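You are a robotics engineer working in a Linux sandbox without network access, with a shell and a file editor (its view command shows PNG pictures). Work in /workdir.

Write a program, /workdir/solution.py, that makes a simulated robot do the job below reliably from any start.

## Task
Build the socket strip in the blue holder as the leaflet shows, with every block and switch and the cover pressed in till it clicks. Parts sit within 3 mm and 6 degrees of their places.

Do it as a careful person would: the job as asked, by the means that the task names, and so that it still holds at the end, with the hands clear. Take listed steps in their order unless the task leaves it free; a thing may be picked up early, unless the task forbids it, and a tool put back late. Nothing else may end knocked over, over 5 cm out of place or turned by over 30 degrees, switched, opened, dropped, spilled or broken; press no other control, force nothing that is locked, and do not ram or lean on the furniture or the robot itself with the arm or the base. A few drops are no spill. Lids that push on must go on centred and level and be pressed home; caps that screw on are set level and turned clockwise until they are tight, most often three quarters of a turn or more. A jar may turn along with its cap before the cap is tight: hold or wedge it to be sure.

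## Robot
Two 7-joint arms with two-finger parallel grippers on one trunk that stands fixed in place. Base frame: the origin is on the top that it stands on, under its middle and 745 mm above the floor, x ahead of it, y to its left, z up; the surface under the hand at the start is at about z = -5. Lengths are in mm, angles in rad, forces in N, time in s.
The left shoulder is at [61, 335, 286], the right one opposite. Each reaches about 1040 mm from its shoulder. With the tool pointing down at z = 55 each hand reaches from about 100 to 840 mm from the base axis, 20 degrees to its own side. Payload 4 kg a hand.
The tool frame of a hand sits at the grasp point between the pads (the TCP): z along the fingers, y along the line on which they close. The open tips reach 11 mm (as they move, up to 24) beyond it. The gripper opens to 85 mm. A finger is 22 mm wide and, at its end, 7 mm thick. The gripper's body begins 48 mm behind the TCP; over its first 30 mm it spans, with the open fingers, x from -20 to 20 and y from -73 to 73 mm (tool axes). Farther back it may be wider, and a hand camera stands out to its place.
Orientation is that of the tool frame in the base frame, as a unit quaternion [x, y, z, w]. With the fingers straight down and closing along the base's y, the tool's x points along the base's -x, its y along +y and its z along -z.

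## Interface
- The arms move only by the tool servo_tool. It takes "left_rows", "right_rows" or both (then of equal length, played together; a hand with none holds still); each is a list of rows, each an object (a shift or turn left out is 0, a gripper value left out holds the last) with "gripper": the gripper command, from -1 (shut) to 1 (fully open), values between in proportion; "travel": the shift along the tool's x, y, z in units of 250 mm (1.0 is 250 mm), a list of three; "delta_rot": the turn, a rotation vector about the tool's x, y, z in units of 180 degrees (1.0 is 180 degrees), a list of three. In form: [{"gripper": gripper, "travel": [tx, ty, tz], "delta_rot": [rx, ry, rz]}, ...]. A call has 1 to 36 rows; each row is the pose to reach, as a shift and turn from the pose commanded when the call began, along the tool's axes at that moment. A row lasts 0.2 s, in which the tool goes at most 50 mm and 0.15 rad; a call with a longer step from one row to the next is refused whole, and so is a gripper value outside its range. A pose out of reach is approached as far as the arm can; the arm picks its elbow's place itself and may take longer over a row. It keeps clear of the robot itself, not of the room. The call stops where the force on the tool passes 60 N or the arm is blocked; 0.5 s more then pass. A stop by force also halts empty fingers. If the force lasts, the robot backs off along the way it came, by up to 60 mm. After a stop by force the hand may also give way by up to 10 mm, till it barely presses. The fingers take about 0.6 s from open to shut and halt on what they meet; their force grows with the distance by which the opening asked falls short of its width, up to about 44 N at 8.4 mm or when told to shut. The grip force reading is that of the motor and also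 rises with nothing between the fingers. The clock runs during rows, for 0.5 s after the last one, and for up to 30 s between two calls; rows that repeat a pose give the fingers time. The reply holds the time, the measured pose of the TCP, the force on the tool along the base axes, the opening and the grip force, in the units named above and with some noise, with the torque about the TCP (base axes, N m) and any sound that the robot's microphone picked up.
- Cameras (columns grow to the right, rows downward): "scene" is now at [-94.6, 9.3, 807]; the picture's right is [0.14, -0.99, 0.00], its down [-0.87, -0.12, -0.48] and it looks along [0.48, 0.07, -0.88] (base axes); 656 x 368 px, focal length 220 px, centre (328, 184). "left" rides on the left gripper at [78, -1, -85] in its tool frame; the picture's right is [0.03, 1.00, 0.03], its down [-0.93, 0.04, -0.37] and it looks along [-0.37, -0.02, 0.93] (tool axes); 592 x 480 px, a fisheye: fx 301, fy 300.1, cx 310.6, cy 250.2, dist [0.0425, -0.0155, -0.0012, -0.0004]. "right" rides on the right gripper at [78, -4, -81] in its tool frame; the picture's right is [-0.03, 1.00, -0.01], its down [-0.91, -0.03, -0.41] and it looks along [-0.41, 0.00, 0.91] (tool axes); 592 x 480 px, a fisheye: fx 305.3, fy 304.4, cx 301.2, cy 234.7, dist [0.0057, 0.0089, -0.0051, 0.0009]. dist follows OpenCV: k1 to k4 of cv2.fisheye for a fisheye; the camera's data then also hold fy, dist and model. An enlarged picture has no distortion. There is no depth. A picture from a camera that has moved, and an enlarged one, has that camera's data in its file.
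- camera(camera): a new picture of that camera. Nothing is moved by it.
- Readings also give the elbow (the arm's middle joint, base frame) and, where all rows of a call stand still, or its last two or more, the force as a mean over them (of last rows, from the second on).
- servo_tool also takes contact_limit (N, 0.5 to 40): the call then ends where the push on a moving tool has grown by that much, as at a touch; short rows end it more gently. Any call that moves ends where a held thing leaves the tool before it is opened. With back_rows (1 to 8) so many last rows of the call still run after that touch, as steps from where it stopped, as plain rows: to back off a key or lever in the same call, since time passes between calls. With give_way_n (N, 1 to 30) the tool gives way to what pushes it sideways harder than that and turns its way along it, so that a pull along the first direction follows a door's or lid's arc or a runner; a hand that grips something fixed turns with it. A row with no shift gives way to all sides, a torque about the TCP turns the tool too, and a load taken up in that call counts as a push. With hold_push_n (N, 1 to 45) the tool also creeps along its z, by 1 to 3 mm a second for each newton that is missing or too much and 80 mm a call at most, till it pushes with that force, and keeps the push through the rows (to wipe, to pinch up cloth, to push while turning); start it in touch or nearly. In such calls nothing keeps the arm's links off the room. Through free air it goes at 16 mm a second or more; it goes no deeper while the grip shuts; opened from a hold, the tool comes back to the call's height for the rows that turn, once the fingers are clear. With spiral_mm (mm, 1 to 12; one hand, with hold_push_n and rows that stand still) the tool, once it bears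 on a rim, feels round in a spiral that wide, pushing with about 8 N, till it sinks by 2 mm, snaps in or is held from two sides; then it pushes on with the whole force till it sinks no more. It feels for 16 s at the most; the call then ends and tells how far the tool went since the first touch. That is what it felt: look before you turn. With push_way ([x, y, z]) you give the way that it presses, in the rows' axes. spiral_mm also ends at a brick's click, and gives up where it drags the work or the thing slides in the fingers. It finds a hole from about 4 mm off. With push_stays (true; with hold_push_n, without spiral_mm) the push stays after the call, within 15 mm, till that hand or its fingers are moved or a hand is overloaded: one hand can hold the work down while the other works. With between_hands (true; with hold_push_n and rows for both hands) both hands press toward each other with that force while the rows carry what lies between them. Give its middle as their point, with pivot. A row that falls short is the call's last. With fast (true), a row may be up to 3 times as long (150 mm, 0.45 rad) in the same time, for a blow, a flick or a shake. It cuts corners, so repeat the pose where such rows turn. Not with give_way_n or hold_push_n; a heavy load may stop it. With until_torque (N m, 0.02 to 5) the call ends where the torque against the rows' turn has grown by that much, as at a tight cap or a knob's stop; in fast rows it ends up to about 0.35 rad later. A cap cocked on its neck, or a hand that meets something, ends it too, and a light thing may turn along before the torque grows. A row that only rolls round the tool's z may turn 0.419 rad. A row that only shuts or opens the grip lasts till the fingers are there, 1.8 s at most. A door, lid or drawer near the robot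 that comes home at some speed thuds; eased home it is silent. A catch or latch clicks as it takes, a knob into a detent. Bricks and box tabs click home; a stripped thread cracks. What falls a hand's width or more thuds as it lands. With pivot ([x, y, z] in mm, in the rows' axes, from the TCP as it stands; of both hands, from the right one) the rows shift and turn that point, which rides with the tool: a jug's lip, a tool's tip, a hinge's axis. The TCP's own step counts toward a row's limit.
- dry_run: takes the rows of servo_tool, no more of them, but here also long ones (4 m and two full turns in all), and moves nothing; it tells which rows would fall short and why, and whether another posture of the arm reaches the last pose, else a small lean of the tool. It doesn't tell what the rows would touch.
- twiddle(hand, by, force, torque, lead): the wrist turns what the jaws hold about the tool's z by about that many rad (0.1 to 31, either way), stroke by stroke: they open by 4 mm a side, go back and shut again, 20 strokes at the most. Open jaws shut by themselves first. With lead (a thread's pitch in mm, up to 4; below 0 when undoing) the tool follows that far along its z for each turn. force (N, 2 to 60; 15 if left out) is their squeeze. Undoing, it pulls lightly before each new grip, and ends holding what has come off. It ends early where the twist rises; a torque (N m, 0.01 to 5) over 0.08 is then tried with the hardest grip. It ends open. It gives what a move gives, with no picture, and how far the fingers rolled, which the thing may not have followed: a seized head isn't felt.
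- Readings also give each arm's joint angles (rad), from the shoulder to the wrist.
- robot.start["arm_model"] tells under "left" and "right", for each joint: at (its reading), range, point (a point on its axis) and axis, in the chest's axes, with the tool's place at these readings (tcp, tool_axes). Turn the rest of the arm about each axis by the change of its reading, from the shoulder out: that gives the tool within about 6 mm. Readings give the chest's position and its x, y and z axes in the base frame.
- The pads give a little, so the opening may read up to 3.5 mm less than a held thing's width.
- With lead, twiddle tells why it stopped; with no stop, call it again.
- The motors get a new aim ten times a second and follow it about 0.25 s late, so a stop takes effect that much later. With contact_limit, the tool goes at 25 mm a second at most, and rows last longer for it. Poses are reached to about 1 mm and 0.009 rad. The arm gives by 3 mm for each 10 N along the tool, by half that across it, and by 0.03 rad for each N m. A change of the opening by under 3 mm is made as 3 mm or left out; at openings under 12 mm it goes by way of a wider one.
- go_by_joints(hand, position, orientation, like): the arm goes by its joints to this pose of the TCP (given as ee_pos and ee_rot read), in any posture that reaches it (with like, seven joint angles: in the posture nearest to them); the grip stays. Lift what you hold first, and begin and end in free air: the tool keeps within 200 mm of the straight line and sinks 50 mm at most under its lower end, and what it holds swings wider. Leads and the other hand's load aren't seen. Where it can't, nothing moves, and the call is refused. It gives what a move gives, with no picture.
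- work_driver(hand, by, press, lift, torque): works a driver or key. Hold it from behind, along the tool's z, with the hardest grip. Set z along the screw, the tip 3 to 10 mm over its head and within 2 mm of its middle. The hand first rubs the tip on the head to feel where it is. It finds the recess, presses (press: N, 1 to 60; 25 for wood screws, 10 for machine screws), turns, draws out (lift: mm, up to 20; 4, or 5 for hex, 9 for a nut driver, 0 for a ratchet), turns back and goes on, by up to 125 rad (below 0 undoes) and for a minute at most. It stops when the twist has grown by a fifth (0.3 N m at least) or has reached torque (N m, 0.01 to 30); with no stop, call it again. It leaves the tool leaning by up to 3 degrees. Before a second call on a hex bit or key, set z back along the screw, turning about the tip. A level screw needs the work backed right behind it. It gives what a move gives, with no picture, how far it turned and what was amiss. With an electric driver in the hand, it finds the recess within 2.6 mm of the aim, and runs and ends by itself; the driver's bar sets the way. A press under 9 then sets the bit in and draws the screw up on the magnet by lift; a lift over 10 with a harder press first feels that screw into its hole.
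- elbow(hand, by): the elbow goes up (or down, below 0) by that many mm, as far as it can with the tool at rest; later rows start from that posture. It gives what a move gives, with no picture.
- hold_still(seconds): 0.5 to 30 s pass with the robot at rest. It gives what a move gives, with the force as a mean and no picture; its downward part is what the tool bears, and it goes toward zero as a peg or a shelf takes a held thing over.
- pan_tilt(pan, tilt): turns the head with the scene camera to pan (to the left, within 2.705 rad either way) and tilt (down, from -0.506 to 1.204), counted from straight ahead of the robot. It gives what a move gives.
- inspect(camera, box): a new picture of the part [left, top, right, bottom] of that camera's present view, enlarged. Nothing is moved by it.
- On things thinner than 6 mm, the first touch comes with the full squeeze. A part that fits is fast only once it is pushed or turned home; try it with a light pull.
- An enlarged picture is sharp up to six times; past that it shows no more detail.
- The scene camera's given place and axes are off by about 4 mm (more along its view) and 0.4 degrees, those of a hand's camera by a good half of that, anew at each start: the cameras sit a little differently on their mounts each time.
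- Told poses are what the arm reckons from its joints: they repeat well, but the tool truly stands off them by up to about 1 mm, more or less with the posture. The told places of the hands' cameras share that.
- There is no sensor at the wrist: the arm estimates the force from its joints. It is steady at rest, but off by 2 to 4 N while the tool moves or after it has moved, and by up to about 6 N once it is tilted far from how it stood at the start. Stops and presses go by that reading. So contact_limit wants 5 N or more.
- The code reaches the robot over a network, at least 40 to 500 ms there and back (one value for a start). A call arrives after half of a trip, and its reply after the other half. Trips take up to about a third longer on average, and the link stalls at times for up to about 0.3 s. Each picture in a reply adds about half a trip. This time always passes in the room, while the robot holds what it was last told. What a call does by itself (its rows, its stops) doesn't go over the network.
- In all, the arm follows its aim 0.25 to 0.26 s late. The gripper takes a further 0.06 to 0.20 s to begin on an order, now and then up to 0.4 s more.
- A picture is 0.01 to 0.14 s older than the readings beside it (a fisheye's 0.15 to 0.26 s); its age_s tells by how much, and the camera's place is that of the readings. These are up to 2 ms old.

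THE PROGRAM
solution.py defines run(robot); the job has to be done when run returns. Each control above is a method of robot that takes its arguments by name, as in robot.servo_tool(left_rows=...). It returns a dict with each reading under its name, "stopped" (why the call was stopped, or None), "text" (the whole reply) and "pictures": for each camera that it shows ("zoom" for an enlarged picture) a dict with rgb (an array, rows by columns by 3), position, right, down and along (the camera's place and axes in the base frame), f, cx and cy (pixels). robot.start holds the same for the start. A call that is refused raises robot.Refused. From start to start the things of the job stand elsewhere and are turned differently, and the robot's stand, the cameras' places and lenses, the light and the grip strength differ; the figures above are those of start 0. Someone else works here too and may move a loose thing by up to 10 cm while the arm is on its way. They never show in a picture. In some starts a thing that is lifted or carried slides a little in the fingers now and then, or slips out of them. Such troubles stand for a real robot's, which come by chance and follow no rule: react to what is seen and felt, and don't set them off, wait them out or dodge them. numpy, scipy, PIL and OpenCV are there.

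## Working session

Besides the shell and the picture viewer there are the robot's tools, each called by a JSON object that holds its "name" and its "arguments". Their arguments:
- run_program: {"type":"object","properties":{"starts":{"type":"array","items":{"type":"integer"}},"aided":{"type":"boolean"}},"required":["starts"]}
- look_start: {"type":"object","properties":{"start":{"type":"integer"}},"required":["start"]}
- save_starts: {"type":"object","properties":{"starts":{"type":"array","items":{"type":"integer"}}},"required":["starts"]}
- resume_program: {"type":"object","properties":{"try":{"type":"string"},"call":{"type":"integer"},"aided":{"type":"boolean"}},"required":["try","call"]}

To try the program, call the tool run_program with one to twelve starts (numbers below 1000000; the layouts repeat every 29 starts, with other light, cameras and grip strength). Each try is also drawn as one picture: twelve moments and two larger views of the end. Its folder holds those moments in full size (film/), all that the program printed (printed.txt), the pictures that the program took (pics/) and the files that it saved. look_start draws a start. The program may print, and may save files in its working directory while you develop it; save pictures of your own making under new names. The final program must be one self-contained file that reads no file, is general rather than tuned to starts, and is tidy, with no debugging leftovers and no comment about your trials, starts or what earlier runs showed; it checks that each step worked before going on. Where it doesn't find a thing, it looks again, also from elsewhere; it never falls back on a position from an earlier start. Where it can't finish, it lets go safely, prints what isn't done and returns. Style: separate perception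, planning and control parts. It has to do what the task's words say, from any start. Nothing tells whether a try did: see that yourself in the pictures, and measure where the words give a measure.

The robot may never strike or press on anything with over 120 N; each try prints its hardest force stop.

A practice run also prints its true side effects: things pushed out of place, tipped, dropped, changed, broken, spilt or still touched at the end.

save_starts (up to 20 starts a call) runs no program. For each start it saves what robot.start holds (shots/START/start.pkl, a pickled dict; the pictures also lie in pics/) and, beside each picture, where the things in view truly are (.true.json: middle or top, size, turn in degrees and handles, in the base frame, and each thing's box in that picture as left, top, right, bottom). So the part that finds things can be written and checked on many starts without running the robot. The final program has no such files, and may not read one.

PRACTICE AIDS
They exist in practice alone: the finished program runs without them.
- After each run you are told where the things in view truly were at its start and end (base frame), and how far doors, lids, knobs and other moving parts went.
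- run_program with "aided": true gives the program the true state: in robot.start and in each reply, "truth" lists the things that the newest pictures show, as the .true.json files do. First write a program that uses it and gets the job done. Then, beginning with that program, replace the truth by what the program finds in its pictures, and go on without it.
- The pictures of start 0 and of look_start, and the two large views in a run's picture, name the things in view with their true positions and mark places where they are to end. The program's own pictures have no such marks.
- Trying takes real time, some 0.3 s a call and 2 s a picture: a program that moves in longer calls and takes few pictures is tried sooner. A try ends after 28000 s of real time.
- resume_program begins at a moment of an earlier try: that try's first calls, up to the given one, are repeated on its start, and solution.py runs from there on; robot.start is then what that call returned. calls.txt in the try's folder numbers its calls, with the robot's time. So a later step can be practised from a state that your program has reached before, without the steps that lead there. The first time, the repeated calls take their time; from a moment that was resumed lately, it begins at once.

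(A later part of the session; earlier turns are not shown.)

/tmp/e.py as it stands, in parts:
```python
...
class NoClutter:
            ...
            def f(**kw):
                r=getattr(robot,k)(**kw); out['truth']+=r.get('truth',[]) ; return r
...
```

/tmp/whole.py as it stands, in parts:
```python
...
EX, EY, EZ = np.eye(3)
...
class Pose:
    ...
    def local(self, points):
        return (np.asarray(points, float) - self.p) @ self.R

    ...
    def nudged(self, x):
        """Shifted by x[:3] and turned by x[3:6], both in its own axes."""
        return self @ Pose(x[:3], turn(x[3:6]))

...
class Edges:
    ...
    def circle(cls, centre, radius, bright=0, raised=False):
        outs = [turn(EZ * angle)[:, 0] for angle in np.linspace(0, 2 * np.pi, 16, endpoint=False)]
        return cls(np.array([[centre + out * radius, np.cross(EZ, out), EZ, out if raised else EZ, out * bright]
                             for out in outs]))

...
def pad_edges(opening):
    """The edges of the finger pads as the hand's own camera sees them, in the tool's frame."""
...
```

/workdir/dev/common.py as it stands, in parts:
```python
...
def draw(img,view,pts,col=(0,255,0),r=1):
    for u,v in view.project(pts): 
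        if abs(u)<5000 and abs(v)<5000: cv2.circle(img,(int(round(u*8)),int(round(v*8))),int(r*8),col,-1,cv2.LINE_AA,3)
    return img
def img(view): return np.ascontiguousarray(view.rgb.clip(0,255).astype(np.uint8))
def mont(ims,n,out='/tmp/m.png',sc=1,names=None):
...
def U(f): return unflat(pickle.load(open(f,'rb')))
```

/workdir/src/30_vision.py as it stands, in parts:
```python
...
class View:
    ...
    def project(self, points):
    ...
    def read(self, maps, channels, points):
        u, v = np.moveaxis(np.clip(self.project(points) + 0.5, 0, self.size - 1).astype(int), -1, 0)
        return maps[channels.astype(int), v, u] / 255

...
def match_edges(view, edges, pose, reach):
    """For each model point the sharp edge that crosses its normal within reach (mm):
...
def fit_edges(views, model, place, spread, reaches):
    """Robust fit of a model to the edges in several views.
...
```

{"name": "run_program", "arguments": {"starts": [4,5,6,7,8,9,10,11], "aided": true}}

```text
start 4: the program ran to its end; ended at 70 s after 40 calls; force stops 0; side effects: none; picture: runs/014_start4/film.png
truly, at the start (base frame, mm): brass contact rail middle [316.0, 274.0, 9.0], turned -86.0 degrees; brass contact rail middle [350.0, 276.0, 9.0], turned -86.0 degrees; mains connector middle [299.0, -8.0, 6.0], turned -29.0 degrees; fuse carrier middle [143.0, -50.0, 1.0], turned -112.0 degrees; overload breaker middle [154.0, 20.0, 4.0], turned -7.0 degrees; pilot lamp middle [110.0, 60.0, 1.0], turned -129.0 degrees; red rocker switch middle [255.0, -26.0, 2.0], turned -59.0 degrees; outlet block middle [156.0, 470.0, 12.0], turned 123.0 degrees; yellow rocker switch middle [249.0, -234.0, 2.0], turned 159.0 degrees; outlet block middle [405.0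, 10.0, 12.0], turned -140.0 degrees; green rocker switch middle [324.0, 61.0, 2.0], turned 108.0 degrees; outlet block middle [164.0, -164.0, 12.0], turned 2.0 degrees; blue rocker switch middle [279.0, -186.0, 2.0], turned 69.0 degrees; outlet block middle [405.0, -190.0, 12.0], turned 66.0 degrees; charger block middle [348.0, -44.0, 5.0], turned 2.0 degrees; socket strip cover middle [414.0, 247.0, 11.0], turned -88.0 degrees
truly, at the end (base frame, mm): brass contact rail middle [316.0, 274.0, 9.0], turned -86.0 degrees; brass contact rail middle [350.0, 276.0, 9.0], turned -86.0 degrees; mains connector middle [299.0, -8.0, 6.0], turned -29.0 degrees; fuse carrier middle [143.0, -50.0, 1.0], turned -112.0 degrees; overload breaker middle [154.0, 20.0, 4.0], turned -7.0 degrees; pilot lamp middle [110.0, 60.0, 1.0], turned -129.0 degrees; red rocker switch middle [255.0, -26.0, 2.0], turned -59.0 degrees; outlet block middle [156.0, 470.0, 12.0], turned 123.0 degrees; yellow rocker switch middle [249.0, -234.0, 2.0], turned 159.0 degrees; outlet block middle [405.0, 10.0, 12.0], turned -140.0 degrees; green rocker switch middle [324.0, 61.0, 2.0], turned 108.0 degrees; outlet block middle [164.0, -164.0, 12.0], turned 2.0 degrees; blue rocker switch middle [279.0, -186.0, 2.0], turned 69.0 degrees; outlet block middle [405.0, -190.0, 12.0], turned 66.0 degrees; charger block middle [348.0, -44.0, 5.0], turned 2.0 degrees; socket strip cover middle [414.0, 247.0, 11.0], turned -88.0 degrees
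1 True; 1 True; 1 True; 1 True; 1 True; 1 True; 1 True; 1 True; 1 True;

start 5: the program ran to its end; ended at 67 s after 41 calls; force stops 0; side effects: none; picture: runs/014_start5/film.png
truly, at the start (base frame, mm): brass contact rail middle [333.0, 110.0, 5.0], turned -92.0 degrees; brass contact rail middle [367.0, 109.0, 5.0], turned -92.0 degrees; mains connector middle [245.0, -212.0, 2.0], turned 100.0 degrees; fuse carrier middle [478.0, -402.0, -3.0], turned -38.0 degrees; overload breaker middle [133.0, -195.0, 0.0], turned 131.0 degrees; pilot lamp middle [485.0, -340.0, -3.0], turned 179.0 degrees; red rocker switch middle [130.0, -80.0, -2.0], turned -91.0 degrees; outlet block middle [364.0, 316.0, 8.0], turned 2.0 degrees; yellow rocker switch middle [374.0, -302.0, -2.0], turned 16.0 degrees; outlet block middle [339.0, -259.0, 8.0], turned -130.0 degrees; green rocker switch middle [203.0, -137.0, -2.0], turned 18.0 degrees; outlet block middle [345.0, -185.0, 8.0], turned 11.0 degrees; blue rocker switch middle [450.0, -193.0, -2.0], turned -157.0 degrees; outlet block middle [457.0, -243.0, 8.0], turned 179.0 degrees; charger block middle [269.0, -302.0, 1.0], turned 85.0 degrees; socket strip cover middle [444.0, 84.0, 8.0], turned -89.0 degrees
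truly, at the end (base frame, mm): brass contact rail middle [333.0, 110.0, 5.0], turned -92.0 degrees; brass contact rail middle [367.0, 109.0, 5.0], turned -92.0 degrees; mains connector middle [245.0, -212.0, 2.0], turned 100.0 degrees; fuse carrier middle [478.0, -402.0, -3.0], turned -38.0 degrees; overload breaker middle [133.0, -195.0, 0.0], turned 131.0 degrees; pilot lamp middle [485.0, -340.0, -3.0], turned 179.0 degrees; red rocker switch middle [130.0, -80.0, -2.0], turned -91.0 degrees; outlet block middle [364.0, 316.0, 8.0], turned 2.0 degrees; yellow rocker switch middle [374.0, -302.0, -2.0], turned 16.0 degrees; outlet block middle [339.0, -259.0, 8.0], turned -130.0 degrees; green rocker switch middle [203.0, -137.0, -2.0], turned 18.0 degrees; outlet block middle [345.0, -185.0, 8.0], turned 11.0 degrees; blue rocker switch middle [450.0, -193.0, -2.0], turned -157.0 degrees; outlet block middle [457.0, -243.0, 8.0], turned 179.0 degrees; charger block middle [269.0, -302.0, 1.0], turned 85.0 degrees; socket strip cover middle [444.0, 84.0, 8.0], turned -89.0 degrees
1 True; 2 True; 1 True; 1 True; 1 True; 1 True; 1 True; 1 True; 1 True;

start 6: the program ran to its end; ended at 83 s after 40 calls; force stops 0; side effects: none; picture: runs/014_start6/film.png
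truly, at the start (base frame, mm): brass contact rail middle [250.0, 303.0, 6.0], turned -85.0 degrees; brass contact rail middle [284.0, 306.0, 6.0], turned -85.0 degrees; mains connector middle [360.0, -111.0, 3.0], turned -114.0 degrees; fuse carrier middle [381.0, -2.0, -2.0], turned 96.0 degrees; overload breaker middle [311.0, 134.0, 1.0], turned 90.0 degrees; pilot lamp middle [193.0, 26.0, -2.0], turned -141.0 degrees; red rocker switch middle [330.0, 79.0, -1.0], turned -54.0 degrees; outlet block middle [59.0, 116.0, 9.0], turned -34.0 degrees; yellow rocker switch middle [240.0, -52.0, -1.0], turned -64.0 degrees; outlet block middle [134.0, -205.0, 9.0], turned 23.0 degrees; green rocker switch middle [387.0, 70.0, -1.0], turned 173.0 degrees; outlet block middle [272.0, 29.0, 9.0], turned 84.0 degrees; blue rocker switch middle [116.0, 135.0, -1.0], turned -25.0 degrees; outlet block middle [183.0, -76.0, 9.0], turned 178.0 degrees; charger block middle [262.0, 494.0, 2.0], turned -150.0 degrees; socket strip cover middle [381.0, 329.0, 9.0], turned 89.0 degrees
truly, at the end (base frame, mm): brass contact rail middle [250.0, 303.0, 6.0], turned -85.0 degrees; brass contact rail middle [284.0, 306.0, 6.0], turned -85.0 degrees; mains connector middle [360.0, -111.0, 3.0], turned -114.0 degrees; fuse carrier middle [381.0, -2.0, -2.0], turned 96.0 degrees; overload breaker middle [311.0, 134.0, 1.0], turned 90.0 degrees; pilot lamp middle [193.0, 26.0, -2.0], turned -141.0 degrees; red rocker switch middle [330.0, 79.0, -1.0], turned -54.0 degrees; outlet block middle [59.0, 116.0, 9.0], turned -34.0 degrees; yellow rocker switch middle [240.0, -52.0, -1.0], turned -64.0 degrees; outlet block middle [134.0, -205.0, 9.0], turned 23.0 degrees; green rocker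 switch middle [387.0, 70.0, -1.0], turned 173.0 degrees; outlet block middle [272.0, 29.0, 9.0], turned 84.0 degrees; blue rocker switch middle [116.0, 135.0, -1.0], turned -25.0 degrees; outlet block middle [183.0, -76.0, 9.0], turned 178.0 degrees; charger block middle [262.0, 494.0, 2.0], turned -150.0 degrees; socket strip cover middle [381.0, 329.0, 9.0], turned 89.0 degrees
1 True; 1 True; 1 True; 1 True; 1 True; 1 True; 1 True; 1 True; 1 True;

start 7: the program ran to its end; ended at 62 s after 41 calls; force stops 0; side effects: none; picture: runs/014_start7/film.png
truly, at the start (base frame, mm): brass contact rail middle [318.0, 167.0, 11.0], turned -93.0 degrees; brass contact rail middle [350.0, 166.0, 11.0], turned -93.0 degrees; mains connector middle [442.0, -109.0, 8.0], turned -178.0 degrees; fuse carrier middle [473.0, 9.0, 4.0], turned 73.0 degrees; overload breaker middle [167.0, -31.0, 6.0], turned 22.0 degrees; pilot lamp middle [494.0, 133.0, 4.0], turned -92.0 degrees; red rocker switch middle [229.0, -252.0, 5.0], turned -122.0 degrees; outlet block middle [378.0, 372.0, 14.0], turned -108.0 degrees; yellow rocker switch middle [265.0, -79.0, 5.0], turned -18.0 degrees; outlet block middle [357.0, -174.0, 14.0], turned 105.0 degrees; green rocker switch middle [315.0, -66.0, 5.0], turned -56.0 degrees; outlet block middle [48.0, -152.0, 14.0], turned -109.0 degrees; blue rocker switch middle [147.0, -114.0, 5.0], turned 129.0 degrees; outlet block middle [349.0, -249.0, 14.0], turned -69.0 degrees; charger block middle [58.0, -244.0, 7.0], turned -69.0 degrees; socket strip cover middle [402.0, 152.0, 14.0], turned -91.0 degrees
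truly, at the end (base frame, mm): brass contact rail middle [318.0, 167.0, 11.0], turned -93.0 degrees; brass contact rail middle [350.0, 166.0, 11.0], turned -93.0 degrees; mains connector middle [442.0, -109.0, 8.0], turned -178.0 degrees; fuse carrier middle [473.0, 9.0, 4.0], turned 73.0 degrees; overload breaker middle [167.0, -31.0, 6.0], turned 22.0 degrees; pilot lamp middle [494.0, 133.0, 4.0], turned -92.0 degrees; red rocker switch middle [229.0, -252.0, 5.0], turned -122.0 degrees; outlet block middle [378.0, 372.0, 14.0], turned -108.0 degrees; yellow rocker switch middle [265.0, -79.0, 5.0], turned -18.0 degrees; outlet block middle [357.0, -174.0, 14.0], turned 105.0 degrees; green rocker switch middle [315.0, -66.0, 5.0], turned -56.0 degrees; outlet block middle [48.0, -152.0, 14.0], turned -109.0 degrees; blue rocker switch middle [147.0, -114.0, 5.0], turned 129.0 degrees; outlet block middle [349.0, -249.0, 14.0], turned -69.0 degrees; charger block middle [58.0, -244.0, 7.0], turned -69.0 degrees; socket strip cover middle [402.0, 152.0, 14.0], turned -91.0 degrees
2 True; 1 True; 1 True; 1 True; 1 True; 1 True; 1 True; 1 True; 1 True;

start 8: the program ran to its end; ended at 66 s after 41 calls; force stops 0; side effects: none; picture: runs/014_start8/film.png
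truly, at the start (base frame, mm): brass contact rail middle [299.0, 250.0, 7.0], turned -94.0 degrees; brass contact rail middle [331.0, 248.0, 7.0], turned -94.0 degrees; mains connector middle [157.0, -152.0, 4.0], turned 134.0 degrees; fuse carrier middle [80.0, -106.0, 0.0], turned -34.0 degrees; overload breaker middle [195.0, -43.0, 3.0], turned 21.0 degrees; pilot lamp middle [204.0, 34.0, 0.0], turned -23.0 degrees; red rocker switch middle [487.0, -170.0, 1.0], turned 26.0 degrees; outlet block middle [214.0, 492.0, 10.0], turned -115.0 degrees; yellow rocker switch middle [124.0, -250.0, 1.0], turned -94.0 degrees; outlet block middle [356.0, 10.0, 10.0], turned 55.0 degrees; green rocker switch middle [104.0, 48.0, 1.0], turned 101.0 degrees; outlet block middle [283.0, -14.0, 10.0], turned 178.0 degrees; blue rocker switch middle [310.0, -92.0, 1.0], turned 11.0 degrees; outlet block middle [284.0, -163.0, 10.0], turned 113.0 degrees; charger block middle [354.0, -190.0, 3.0], turned -123.0 degrees; socket strip cover middle [420.0, 235.0, 10.0], turned -98.0 degrees
truly, at the end (base frame, mm): brass contact rail middle [299.0, 250.0, 7.0], turned -94.0 degrees; brass contact rail middle [331.0, 248.0, 7.0], turned -94.0 degrees; mains connector middle [157.0, -152.0, 4.0], turned 134.0 degrees; fuse carrier middle [80.0, -106.0, 0.0], turned -34.0 degrees; overload breaker middle [195.0, -43.0, 3.0], turned 21.0 degrees; pilot lamp middle [204.0, 34.0, 0.0], turned -23.0 degrees; red rocker switch middle [487.0, -170.0, 1.0], turned 26.0 degrees; outlet block middle [214.0, 492.0, 10.0], turned -115.0 degrees; yellow rocker switch middle [124.0, -250.0, 1.0], turned -94.0 degrees; outlet block middle [356.0, 10.0, 10.0], turned 55.0 degrees; green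 rocker switch middle [104.0, 48.0, 1.0], turned 101.0 degrees; outlet block middle [283.0, -14.0, 10.0], turned 178.0 degrees; blue rocker switch middle [310.0, -92.0, 1.0], turned 11.0 degrees; outlet block middle [284.0, -163.0, 10.0], turned 113.0 degrees; charger block middle [354.0, -190.0, 3.0], turned -123.0 degrees; socket strip cover middle [420.0, 235.0, 10.0], turned -98.0 degrees
2 True; 1 True; 1 True; 1 True; 1 True; 1 True; 1 True; 1 True; 1 True;

start 9: the program ran to its end; ended at 73 s after 40 calls; force stops 0; side effects: none; picture: runs/014_start9/film.png
truly, at the start (base frame, mm): brass contact rail middle [307.0, 239.0, 7.0], turned -84.0 degrees; brass contact rail middle [341.0, 243.0, 7.0], turned -84.0 degrees; mains connector middle [374.0, -10.0, 4.0], turned 154.0 degrees; fuse carrier middle [203.0, -43.0, -1.0], turned -124.0 degrees; overload breaker middle [72.0, -154.0, 2.0], turned -107.0 degrees; pilot lamp middle [154.0, 16.0, -1.0], turned 87.0 degrees; red rocker switch middle [264.0, -240.0, 1.0], turned 24.0 degrees; outlet block middle [312.0, 431.0, 10.0], turned 8.0 degrees; yellow rocker switch middle [262.0, -126.0, 1.0], turned -146.0 degrees; outlet block middle [461.0, -111.0, 10.0], turned 99.0 degrees; green rocker switch middle [437.0, 12.0, 1.0], turned -28.0 degrees; outlet block middle [398.0, -105.0, 10.0], turned 170.0 degrees; blue rocker switch middle [401.0, -175.0, 1.0], turned -122.0 degrees; outlet block middle [426.0, -233.0, 10.0], turned -23.0 degrees; charger block middle [322.0, -92.0, 3.0], turned 50.0 degrees; socket strip cover middle [422.0, 235.0, 10.0], turned -91.0 degrees
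truly, at the end (base frame, mm): brass contact rail middle [307.0, 239.0, 7.0], turned -84.0 degrees; brass contact rail middle [341.0, 243.0, 7.0], turned -84.0 degrees; mains connector middle [374.0, -10.0, 4.0], turned 154.0 degrees; fuse carrier middle [203.0, -43.0, -1.0], turned -124.0 degrees; overload breaker middle [72.0, -154.0, 2.0], turned -107.0 degrees; pilot lamp middle [154.0, 16.0, -1.0], turned 87.0 degrees; red rocker switch middle [264.0, -240.0, 1.0], turned 24.0 degrees; outlet block middle [312.0, 431.0, 10.0], turned 8.0 degrees; yellow rocker switch middle [262.0, -126.0, 1.0], turned -146.0 degrees; outlet block middle [461.0, -111.0, 10.0], turned 99.0 degrees; green rocker switch middle [437.0, 12.0, 1.0], turned -28.0 degrees; outlet block middle [398.0, -105.0, 10.0], turned 170.0 degrees; blue rocker switch middle [401.0, -175.0, 1.0], turned -122.0 degrees; outlet block middle [426.0, -233.0, 10.0], turned -23.0 degrees; charger block middle [322.0, -92.0, 3.0], turned 50.0 degrees; socket strip cover middle [422.0, 235.0, 10.0], turned -91.0 degrees
1 True; 1 True; 1 True; 1 True; 1 True; 1 True; 1 True; 1 True; 1 True;

start 10: the program ran to its end; ended at 69 s after 40 calls; force stops 0; side effects: none; picture: runs/014_start10/film.png
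truly, at the start (base frame, mm): brass contact rail middle [355.0, 378.0, 4.0], turned -95.0 degrees; brass contact rail middle [386.0, 375.0, 4.0], turned -95.0 degrees; mains connector middle [486.0, 607.0, 1.0], turned 168.0 degrees; fuse carrier middle [212.0, -124.0, -3.0], turned -5.0 degrees; overload breaker middle [352.0, 126.0, -1.0], turned 135.0 degrees; pilot lamp middle [318.0, 71.0, -3.0], turned -145.0 degrees; red rocker switch middle [283.0, 19.0, -2.0], turned -87.0 degrees; outlet block middle [394.0, 194.0, 7.0], turned -38.0 degrees; yellow rocker switch middle [260.0, 165.0, -2.0], turned -5.0 degrees; outlet block middle [228.0, 12.0, 7.0], turned -88.0 degrees; green rocker switch middle [204.0, 71.0, -2.0], turned 110.0 degrees; outlet block middle [141.0, -55.0, 7.0], turned -159.0 degrees; blue rocker switch middle [254.0, -74.0, -2.0], turned -121.0 degrees; outlet block middle [364.0, 31.0, 7.0], turned 48.0 degrees; charger block middle [400.0, 107.0, 0.0], turned -136.0 degrees; socket strip cover middle [478.0, 376.0, 6.0], turned -89.0 degrees
truly, at the end (base frame, mm): brass contact rail middle [355.0, 378.0, 4.0], turned -95.0 degrees; brass contact rail middle [386.0, 375.0, 4.0], turned -95.0 degrees; mains connector middle [486.0, 607.0, 1.0], turned 168.0 degrees; fuse carrier middle [212.0, -124.0, -3.0], turned -5.0 degrees; overload breaker middle [352.0, 126.0, -1.0], turned 135.0 degrees; pilot lamp middle [318.0, 71.0, -3.0], turned -145.0 degrees; red rocker switch middle [283.0, 19.0, -2.0], turned -87.0 degrees; outlet block middle [394.0, 194.0, 7.0], turned -38.0 degrees; yellow rocker switch middle [260.0, 165.0, -2.0], turned -5.0 degrees; outlet block middle [228.0, 12.0, 7.0], turned -88.0 degrees; green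 rocker switch middle [204.0, 71.0, -2.0], turned 110.0 degrees; outlet block middle [141.0, -55.0, 7.0], turned -159.0 degrees; blue rocker switch middle [254.0, -74.0, -2.0], turned -121.0 degrees; outlet block middle [364.0, 31.0, 7.0], turned 48.0 degrees; charger block middle [400.0, 107.0, 0.0], turned -136.0 degrees; socket strip cover middle [478.0, 376.0, 6.0], turned -89.0 degrees
1 True; 1 True; 1 True; 1 True; 1 True; 1 True; 1 True; 1 True; 1 True;

start 11: the program ran to its end; ended at 78 s after 40 calls; force stops 0; side effects: none; picture: runs/014_start11/film.png
truly, at the start (base frame, mm): brass contact rail middle [340.0, 177.0, 7.0], turned -94.0 degrees; brass contact rail middle [374.0, 175.0, 7.0], turned -94.0 degrees; mains connector middle [171.0, -45.0, 4.0], turned -57.0 degrees; fuse carrier middle [403.0, -27.0, -1.0], turned 93.0 degrees; overload breaker middle [174.0, -355.0, 2.0], turned 21.0 degrees; pilot lamp middle [401.0, -102.0, -1.0], turned -87.0 degrees; red rocker switch middle [378.0, -228.0, 0.0], turned 92.0 degrees; outlet block middle [343.0, 382.0, 10.0], turned 100.0 degrees; yellow rocker switch middle [354.0, -316.0, 0.0], turned -50.0 degrees; outlet block middle [229.0, -114.0, 10.0], turned -150.0 degrees; green rocker switch middle [553.0, -265.0, 0.0], turned -15.0 degrees; outlet block middle [429.0, -203.0, 10.0], turned 163.0 degrees; blue rocker switch middle [512.0, -340.0, 0.0], turned -23.0 degrees; outlet block middle [67.0, -122.0, 10.0], turned 22.0 degrees; charger block middle [225.0, -270.0, 3.0], turned 89.0 degrees; socket strip cover middle [460.0, 230.0, 9.0], turned -93.0 degrees
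truly, at the end (base frame, mm): brass contact rail middle [340.0, 177.0, 7.0], turned -94.0 degrees; brass contact rail middle [374.0, 175.0, 7.0], turned -94.0 degrees; mains connector middle [171.0, -45.0, 4.0], turned -57.0 degrees; fuse carrier middle [403.0, -27.0, -1.0], turned 93.0 degrees; overload breaker middle [174.0, -355.0, 2.0], turned 21.0 degrees; pilot lamp middle [401.0, -102.0, -1.0], turned -87.0 degrees; red rocker switch middle [378.0, -228.0, 0.0], turned 92.0 degrees; outlet block middle [343.0, 382.0, 10.0], turned 100.0 degrees; yellow rocker switch middle [354.0, -316.0, 0.0], turned -50.0 degrees; outlet block middle [229.0, -114.0, 10.0], turned -150.0 degrees; green rocker switch middle [553.0, -265.0, 0.0], turned -15.0 degrees; outlet block middle [429.0, -203.0, 10.0], turned 163.0 degrees; blue rocker switch middle [512.0, -340.0, 0.0], turned -23.0 degrees; outlet block middle [67.0, -122.0, 10.0], turned 22.0 degrees; charger block middle [225.0, -270.0, 3.0], turned 89.0 degrees; socket strip cover middle [460.0, 230.0, 9.0], turned -93.0 degrees
1 True; 1 True; 1 True; 1 True; 1 True; 1 True; 1 True; 1 True; 1 True;
```

```bash
cd /workdir && cat > /tmp/a.py <<'E'
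exec(open('/workdir/dev/common.py').read())
d=U('runs/013_start1/survey.pkl')
print([ (v.size,v.f.round()) for v in d['views']])
mont([img(v) for v in d['views']]+[img(d['cal'][h][0]) for h in d['cal']],4,sc=0.55,names=range(20))
print(d['truth'][:2])
E
python /tmp/a.py; cat runs/013_start1/calls.txt | head -50
```

```text
[(array([592, 592]), array([364., 364.])), (array([592, 592]), array([364., 364.])), (array([592, 592]), array([364., 364.])), (array([592, 592]), array([364., 364.])), (array([592, 592]), array([386., 386.])), (array([592, 592]), array([386., 386.])), (array([592, 592]), array([386., 386.])), (array([592, 592]), array([386., 386.])), (array([656, 368]), array([901., 901.])), (array([656, 368]), array([901., 901.])), (array([656, 368]), array([901., 901.])), (array([656, 368]), array([898., 898.])), (array([656, 368]), array([559., 559.]))]
[{'name': 'brass contact rail', 'centre': [243.0, 428.0, 8.0], 'size': [267.0, 2.0, 21.0], 'yaw': -84.0, 'tilt': 0, 'foot_top_z': [-2.0, 18.0]}, {'name': 'brass contact rail', 'centre': [278.0, 432.0, 8.0], 'size': [267.0, 2.0, 21.0], 'yaw': -84.0, 'tilt': 0, 'foot_top_z': [-2.0, 18.0]}]
1 0.1 s camera
2 0.3 s camera
3 2.0 s servo_tool
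4 3.1 s servo_tool
5 14.9 s go_by_joints
6 25.8 s go_by_joints
7 27.0 s hold_still
8 27.1 s inspect
9 28.4 s hold_still
10 28.5 s inspect
11 30.5 s go_by_joints
12 31.7 s hold_still
13 31.8 s inspect
14 39.2 s go_by_joints
15 40.3 s hold_still
16 40.5 s inspect
17 42.7 s go_by_joints
18 44.0 s hold_still
19 44.2 s inspect
20 52.3 s go_by_joints
21 53.5 s hold_still
22 53.6 s inspect
23 54.8 s hold_still
24 55.0 s inspect
25 56.7 s go_by_joints
26 57.8 s hold_still
27 58.0 s inspect
28 64.0 s go_by_joints
29 65.1 s hold_still
30 65.3 s inspect
31 68.8 s go_by_joints
32 69.9 s hold_still
33 70.1 s inspect
34 71.4 s pan_tilt
35 71.6 s camera
36 71.8 s inspect
37 72.0 s inspect
38 72.2 s inspect
39 72.4 s inspect
40 72.7 s inspect
```

View /tmp/m.png

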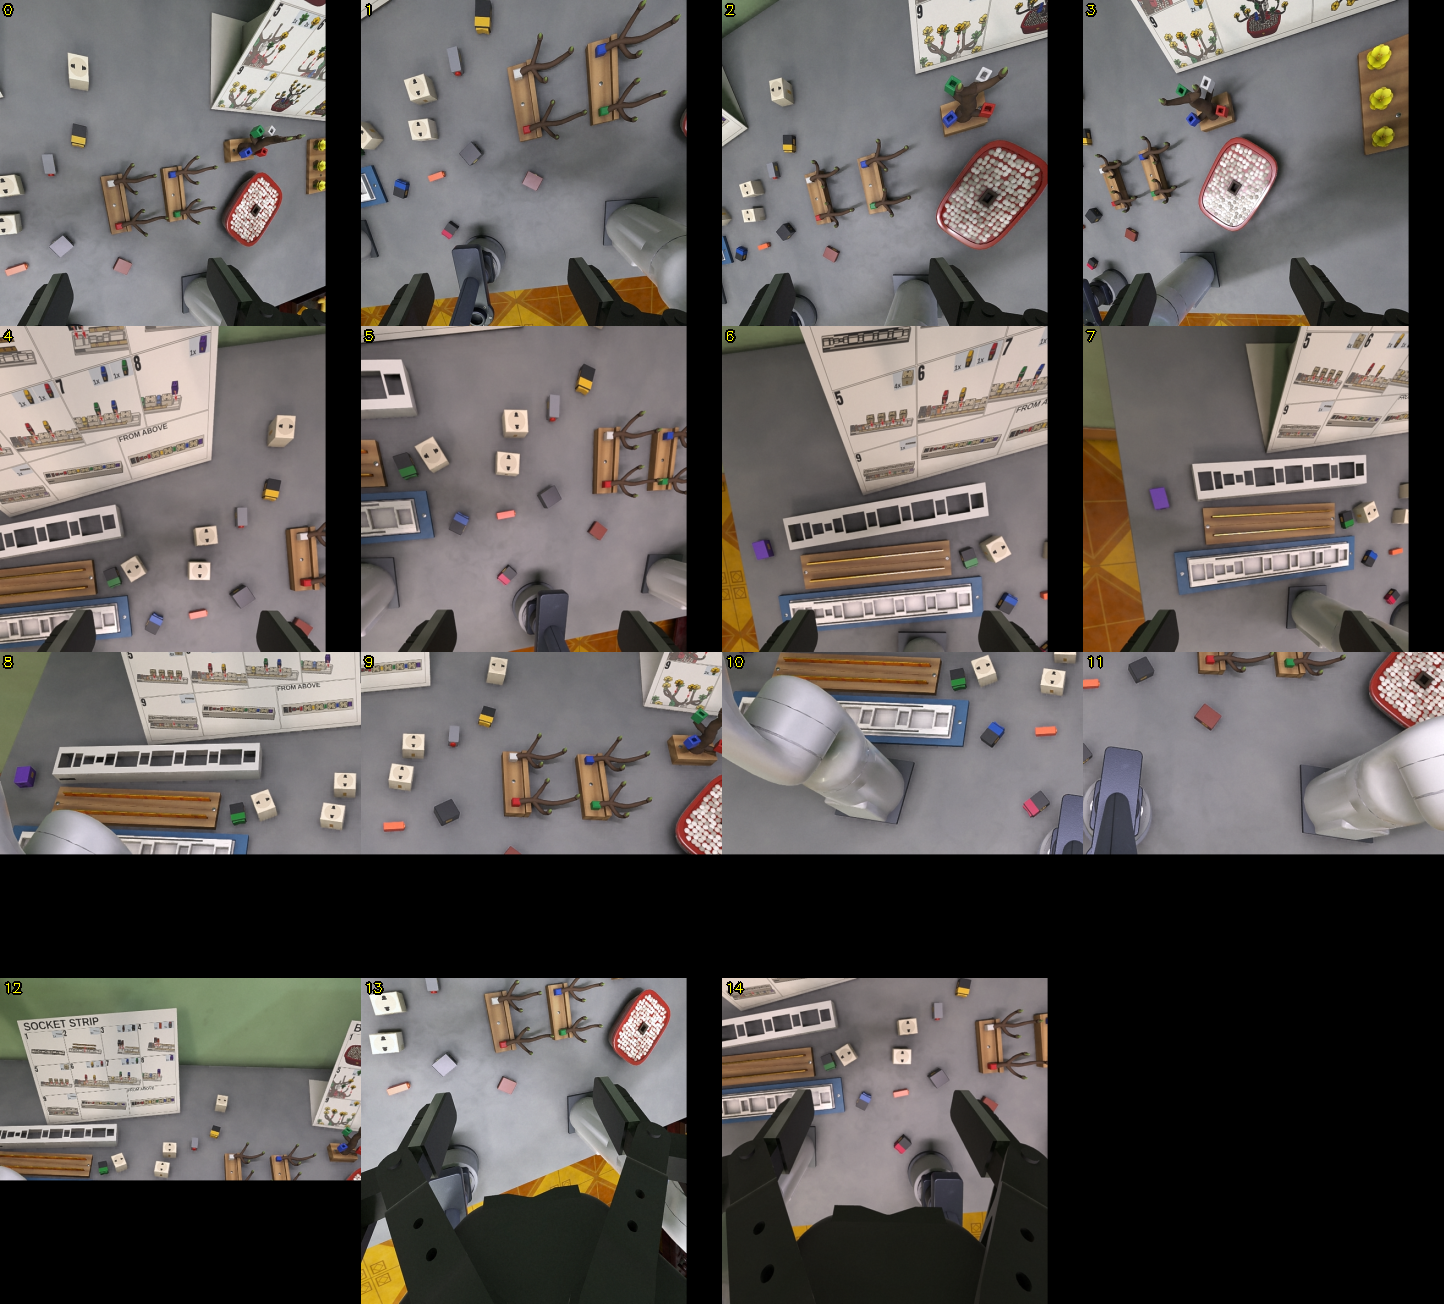

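```bash
cd /workdir && mkdir -p data && for i in 0 1 2 3; do cp runs/013_start$i/survey.pkl data/s$i.pkl; done; for i in 4 5 6 7 8 9 10 11; do cp runs/014_start$i/survey.pkl data/s$i.pkl; done; du -sh data runs; df -h . | tail -1
cat >> src/30_vision.py <<'E'
def as_seen(view, error, points):
    """Where points seem to be in a view whose camera truly stands off by an error."""
    return view.camera(view.camera.nudged(error).local(points))


def camera_error(views, tools, openings):
    """How far a hand's camera truly stands from where it is told to be, from its views of the fingers."""
    return fit_edges(views, lambda i, x: (pad_edges(openings[i]), tools[i]),
                     lambda i, x, points: as_seen(views[i], x, tools[i](points)),
                     [2.5] * 3 + [0.0045] * 3, (6, 4, 2.5, 1.5, 0.8, 0.5))


E
cat > /tmp/a.py <<'E'
exec(open('/workdir/dev/common.py').read())
ims=[]
for s in range(12):
    d=U(f'data/s{s}.pkl')
    for h in('left','right'):
        v,tool,op,mount=d['cal'][h]
        x,sh=camera_error([v],[tool],[op])
        print(s,h,op,v.f.round(),x[:3],np.degrees(x[3:]),round(sh,2),'tool',(mount.R@x[:3]))
        im=draw(img(v),v,as_seen(v,x,tool(pad_edges(op).points)),r=0.6)
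        c=v.project(tool(np.array([0,0,0.]))).astype(int)
        if s<6: ims.append(im[max(0,c[1]-90):c[1]+110])
mont(ims,2,sc=1.2)
E
python /tmp/a.py
```

```text
172M	data
960M	runs
/dev/vda        252G  2.5G   79G   4% /
0 left 85.2 [352. 352.] [-1.69 -0.42 -1.04] [ 0.15 -0.16  0.07] 0.73 tool [ 0.73 -1.69 -0.86]
0 right 85.2 [324. 324.] [-0.21 -1.08 -2.1 ] [ 0.09 -0.16 -0.08] 0.67 tool [ 1.86 -0.18 -1.47]
1 left 85.2 [327. 327.] [-1.29  3.07  3.68] [ 0.17 -0.17 -0.05] 0.73 tool [-4.2  -1.38  2.24]
1 right 85.2 [373. 373.] [ 0.83  0.82 -2.28] [-0.13 -0.12  0.02] 0.64 tool [ 0.24  0.63 -2.47]
2 left 85.2 [348. 348.] [-0.27  1.75  3.61] [ 0.12 -0.15 -0.17] 0.74 tool [-3.01 -0.21  2.66]
2 right 85.2 [366. 366.] [-0.32 -2.78 -0.67] [ 0.13  0.07 -0.05] 0.7 tool [ 2.75 -0.57  0.61]
3 left 85.2 [366. 366.] [-0.91  1.79  1.18] [ 0.12 -0.1  -0.12] 0.74 tool [-2.21 -0.69  0.25]
3 right 85.2 [324. 324.] [-0.44  0.2   1.23] [-0.01  0.05  0.02] 0.7 tool [-0.65 -0.46  1.05]
4 left 85.1 [379. 379.] [ 0.25 -0.83  4.2 ] [ 0.2  -0.12  0.15] 0.77 tool [-1.37  0.44  4.04]
4 right 85.1 [326. 326.] [ 3.11 -1.21 -3.43] [ 0.06  0.08 -0.11] 0.68 tool [ 2.57  3.26 -2.37]
5 left 85.1 [317. 317.] [ 1.74 -0.06  2.46] [ 0.08 -0.06 -0.03] 0.83 tool [-1.03  1.67  2.29]
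5 right 85.1 [347. 347.] [ 1.29 -1.13  2.45] [ 0.12 -0.03 -0.02] 0.69 tool [-0.18  1.22  2.73]
6 left 85.2 [363. 363.] [-1.6   2.34  2.28] [ 0.11 -0.01 -0.1 ] 0.7 tool [-3.18 -1.5   0.94]
6 right 85.2 [386. 386.] [ 1.61  0.83 -0.59] [-0.01  0.08  0.21] 0.64 tool [-0.32  1.69 -0.8 ]
7 left 85.0 [296. 296.] [0.06 2.87 2.13] [ 0.13 -0.18  0.15] 0.77 tool [-3.41  0.42  0.99]
7 right 85.0 [323. 323.] [ 0.42 -2.62  2.42] [ 0.29 -0.03  0.12] 0.69 tool [1.4  0.55 3.26]
8 left 85.1 [349. 349.] [-0.37 -0.35 -0.46] [ 0.17 -0.02  0.18] 0.75 tool [ 0.48 -0.4  -0.28]
8 right 85.1 [376. 376.] [ 2.3  -0.08  1.79] [0.06 0.35 0.4 ] 0.69 tool [-0.9   2.28  1.59]
9 left 85.0 [338. 338.] [-0.89  0.52 -0.06] [ 0.15 -0.13  0.18] 0.79 tool [-0.42 -0.92 -0.21]
9 right 85.0 [334. 334.] [-0.36 -2.16 -4.08] [ 0.29 -0.03 -0.01] 0.7 tool [ 3.62 -0.28 -2.87]
10 left 85.1 [357. 357.] [-0.24  2.87 -0.04] [ 0.19 -0.15 -0.04] 0.72 tool [-2.5  -0.35 -1.39]
10 right 85.1 [341. 341.] [-1.14  0.96 -2.96] [ 0.    0.2  -0.06] 0.75 tool [ 0.43 -1.27 -3.03]
11 left 85.3 [388. 388.] [-1.39  3.3   2.25] [ 0.08 -0.11 -0.13] 0.82 tool [-4.05 -1.12  0.47]
11 right 85.3 [347. 347.] [ 0.95 -0.14 -2.46] [-0.01  0.   -0.21] 0.7 tool [ 1.08  0.9  -2.23]
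```

View /tmp/m.png

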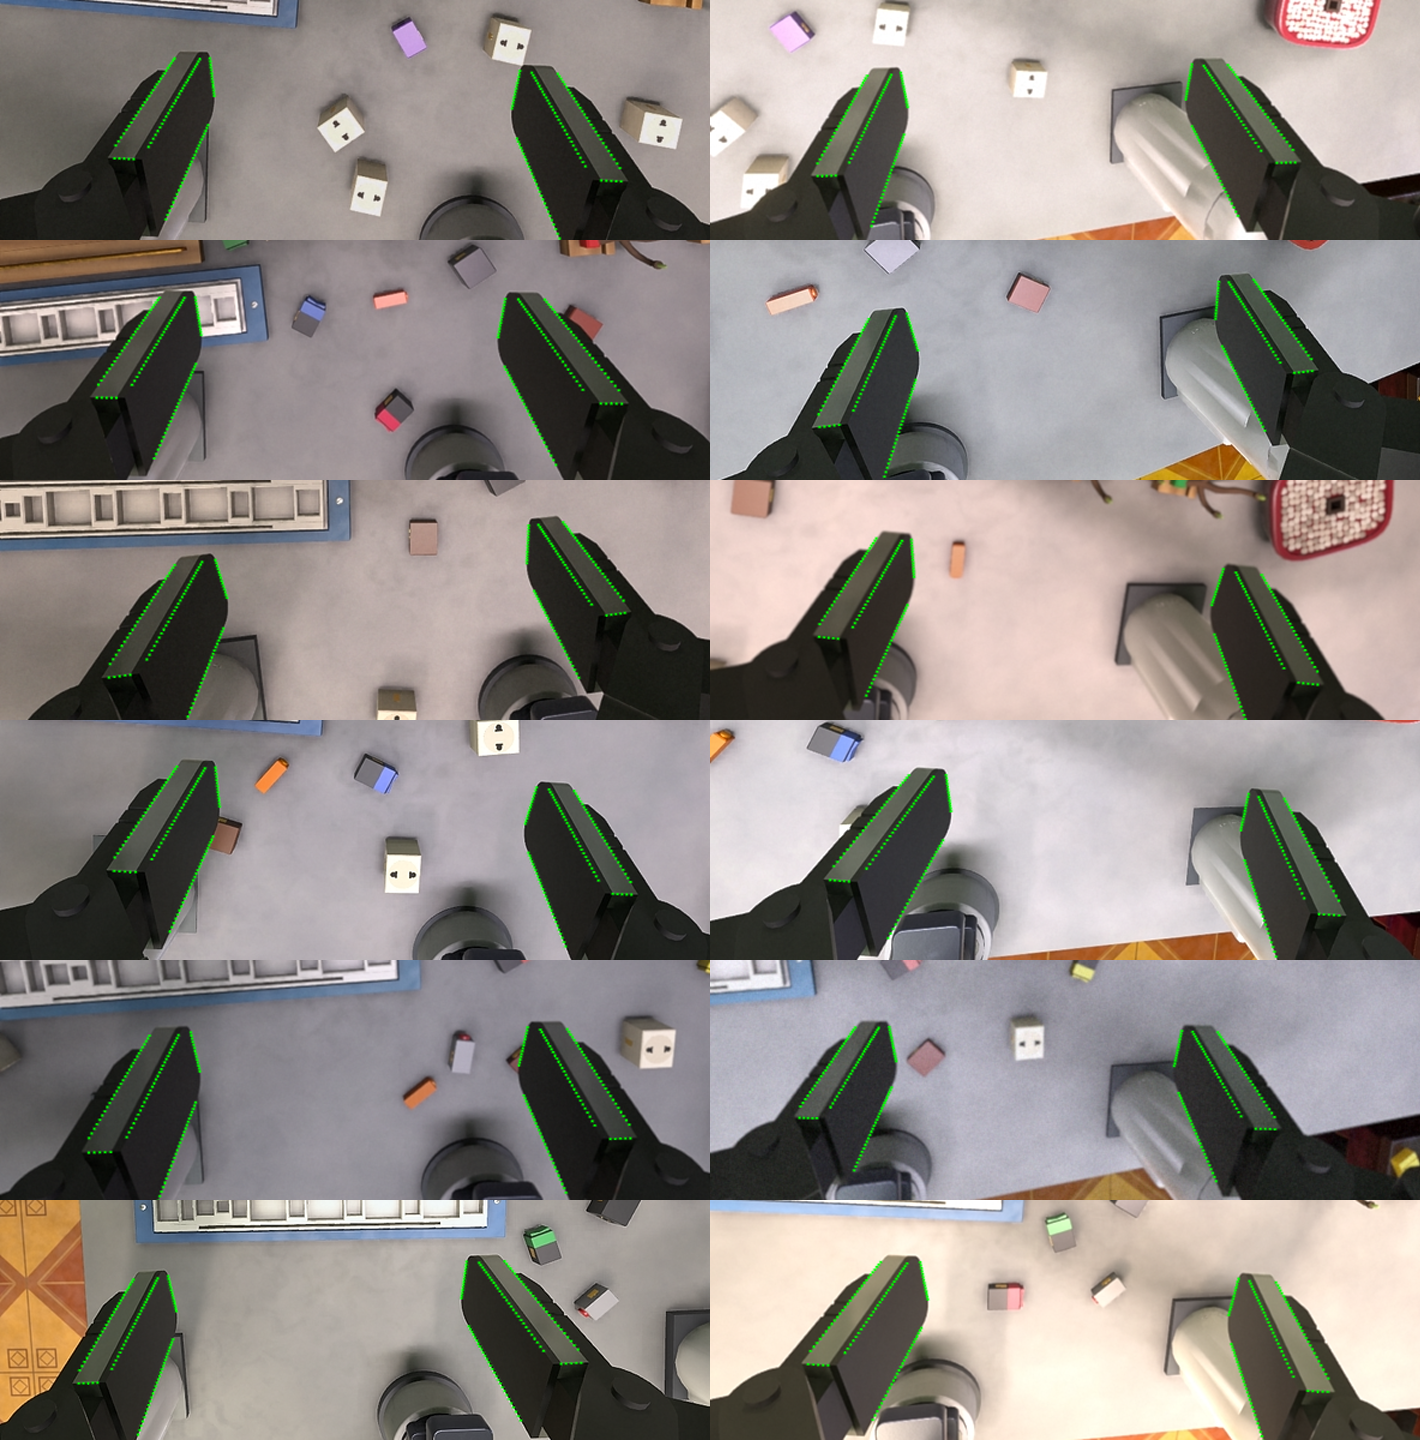

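```bash
cd /workdir && cat > /tmp/a.py <<'E'
exec(open('/workdir/dev/common.py').read())
ims=[];R=[]
for s in range(12):
    d=U(f'data/s{s}.pkl')
    for h in('left','right'):
        v,tool,op,mount=d['cal'][h]
        x,sh=camera_error([v],[tool],[op])
        v.camera=v.camera.nudged(x); e=pad_edges(op)
        f,n,c=match_edges(v,e,tool,1.5); px=v.project(tool(e.points))
        side=np.sign(e.points[:,1]); ref=v.project(tool(e.points+EY*side[:,None]+EZ*(np.abs(e.tangents[:,1:2])>.5)))-px
        r=((f-px)*n).sum(1)/(ref*n).sum(1)
        cuts=np.cumsum([29,29,28,5,14]*2)[:-1]
        R.append([np.median(k) for k in np.split(r,cuts)])
        if s in(3,5) and h=='left':
            for sd in(1,-1):
                c=v.project(tool(np.array([0,sd*45,-8.]))).astype(int); im=cv2.resize((255*(img(v)/255.)**.5).astype(np.uint8),None,fx=4,fy=4,interpolation=cv2.INTER_CUBIC)
                for u in px: cv2.circle(im,tuple((u*4+1.5).round().astype(int).tolist()),1,(0,255,0),-1)
                ims.append(im[(c[1]-85)*4:(c[1]+95)*4,(c[0]-55)*4:(c[0]+55)*4])
R=np.array(R);print(np.median(R,0));print(R.std(0))
mont(ims[:3],3)
E
python /tmp/a.py
```

```text
[ 1.4  -0.02  0.04  0.01  0.03  1.41 -0.01  0.03  0.03  0.03]
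[0.3  0.02 0.03 0.02 0.03 0.07 0.02 0.02 0.02 0.02]
```

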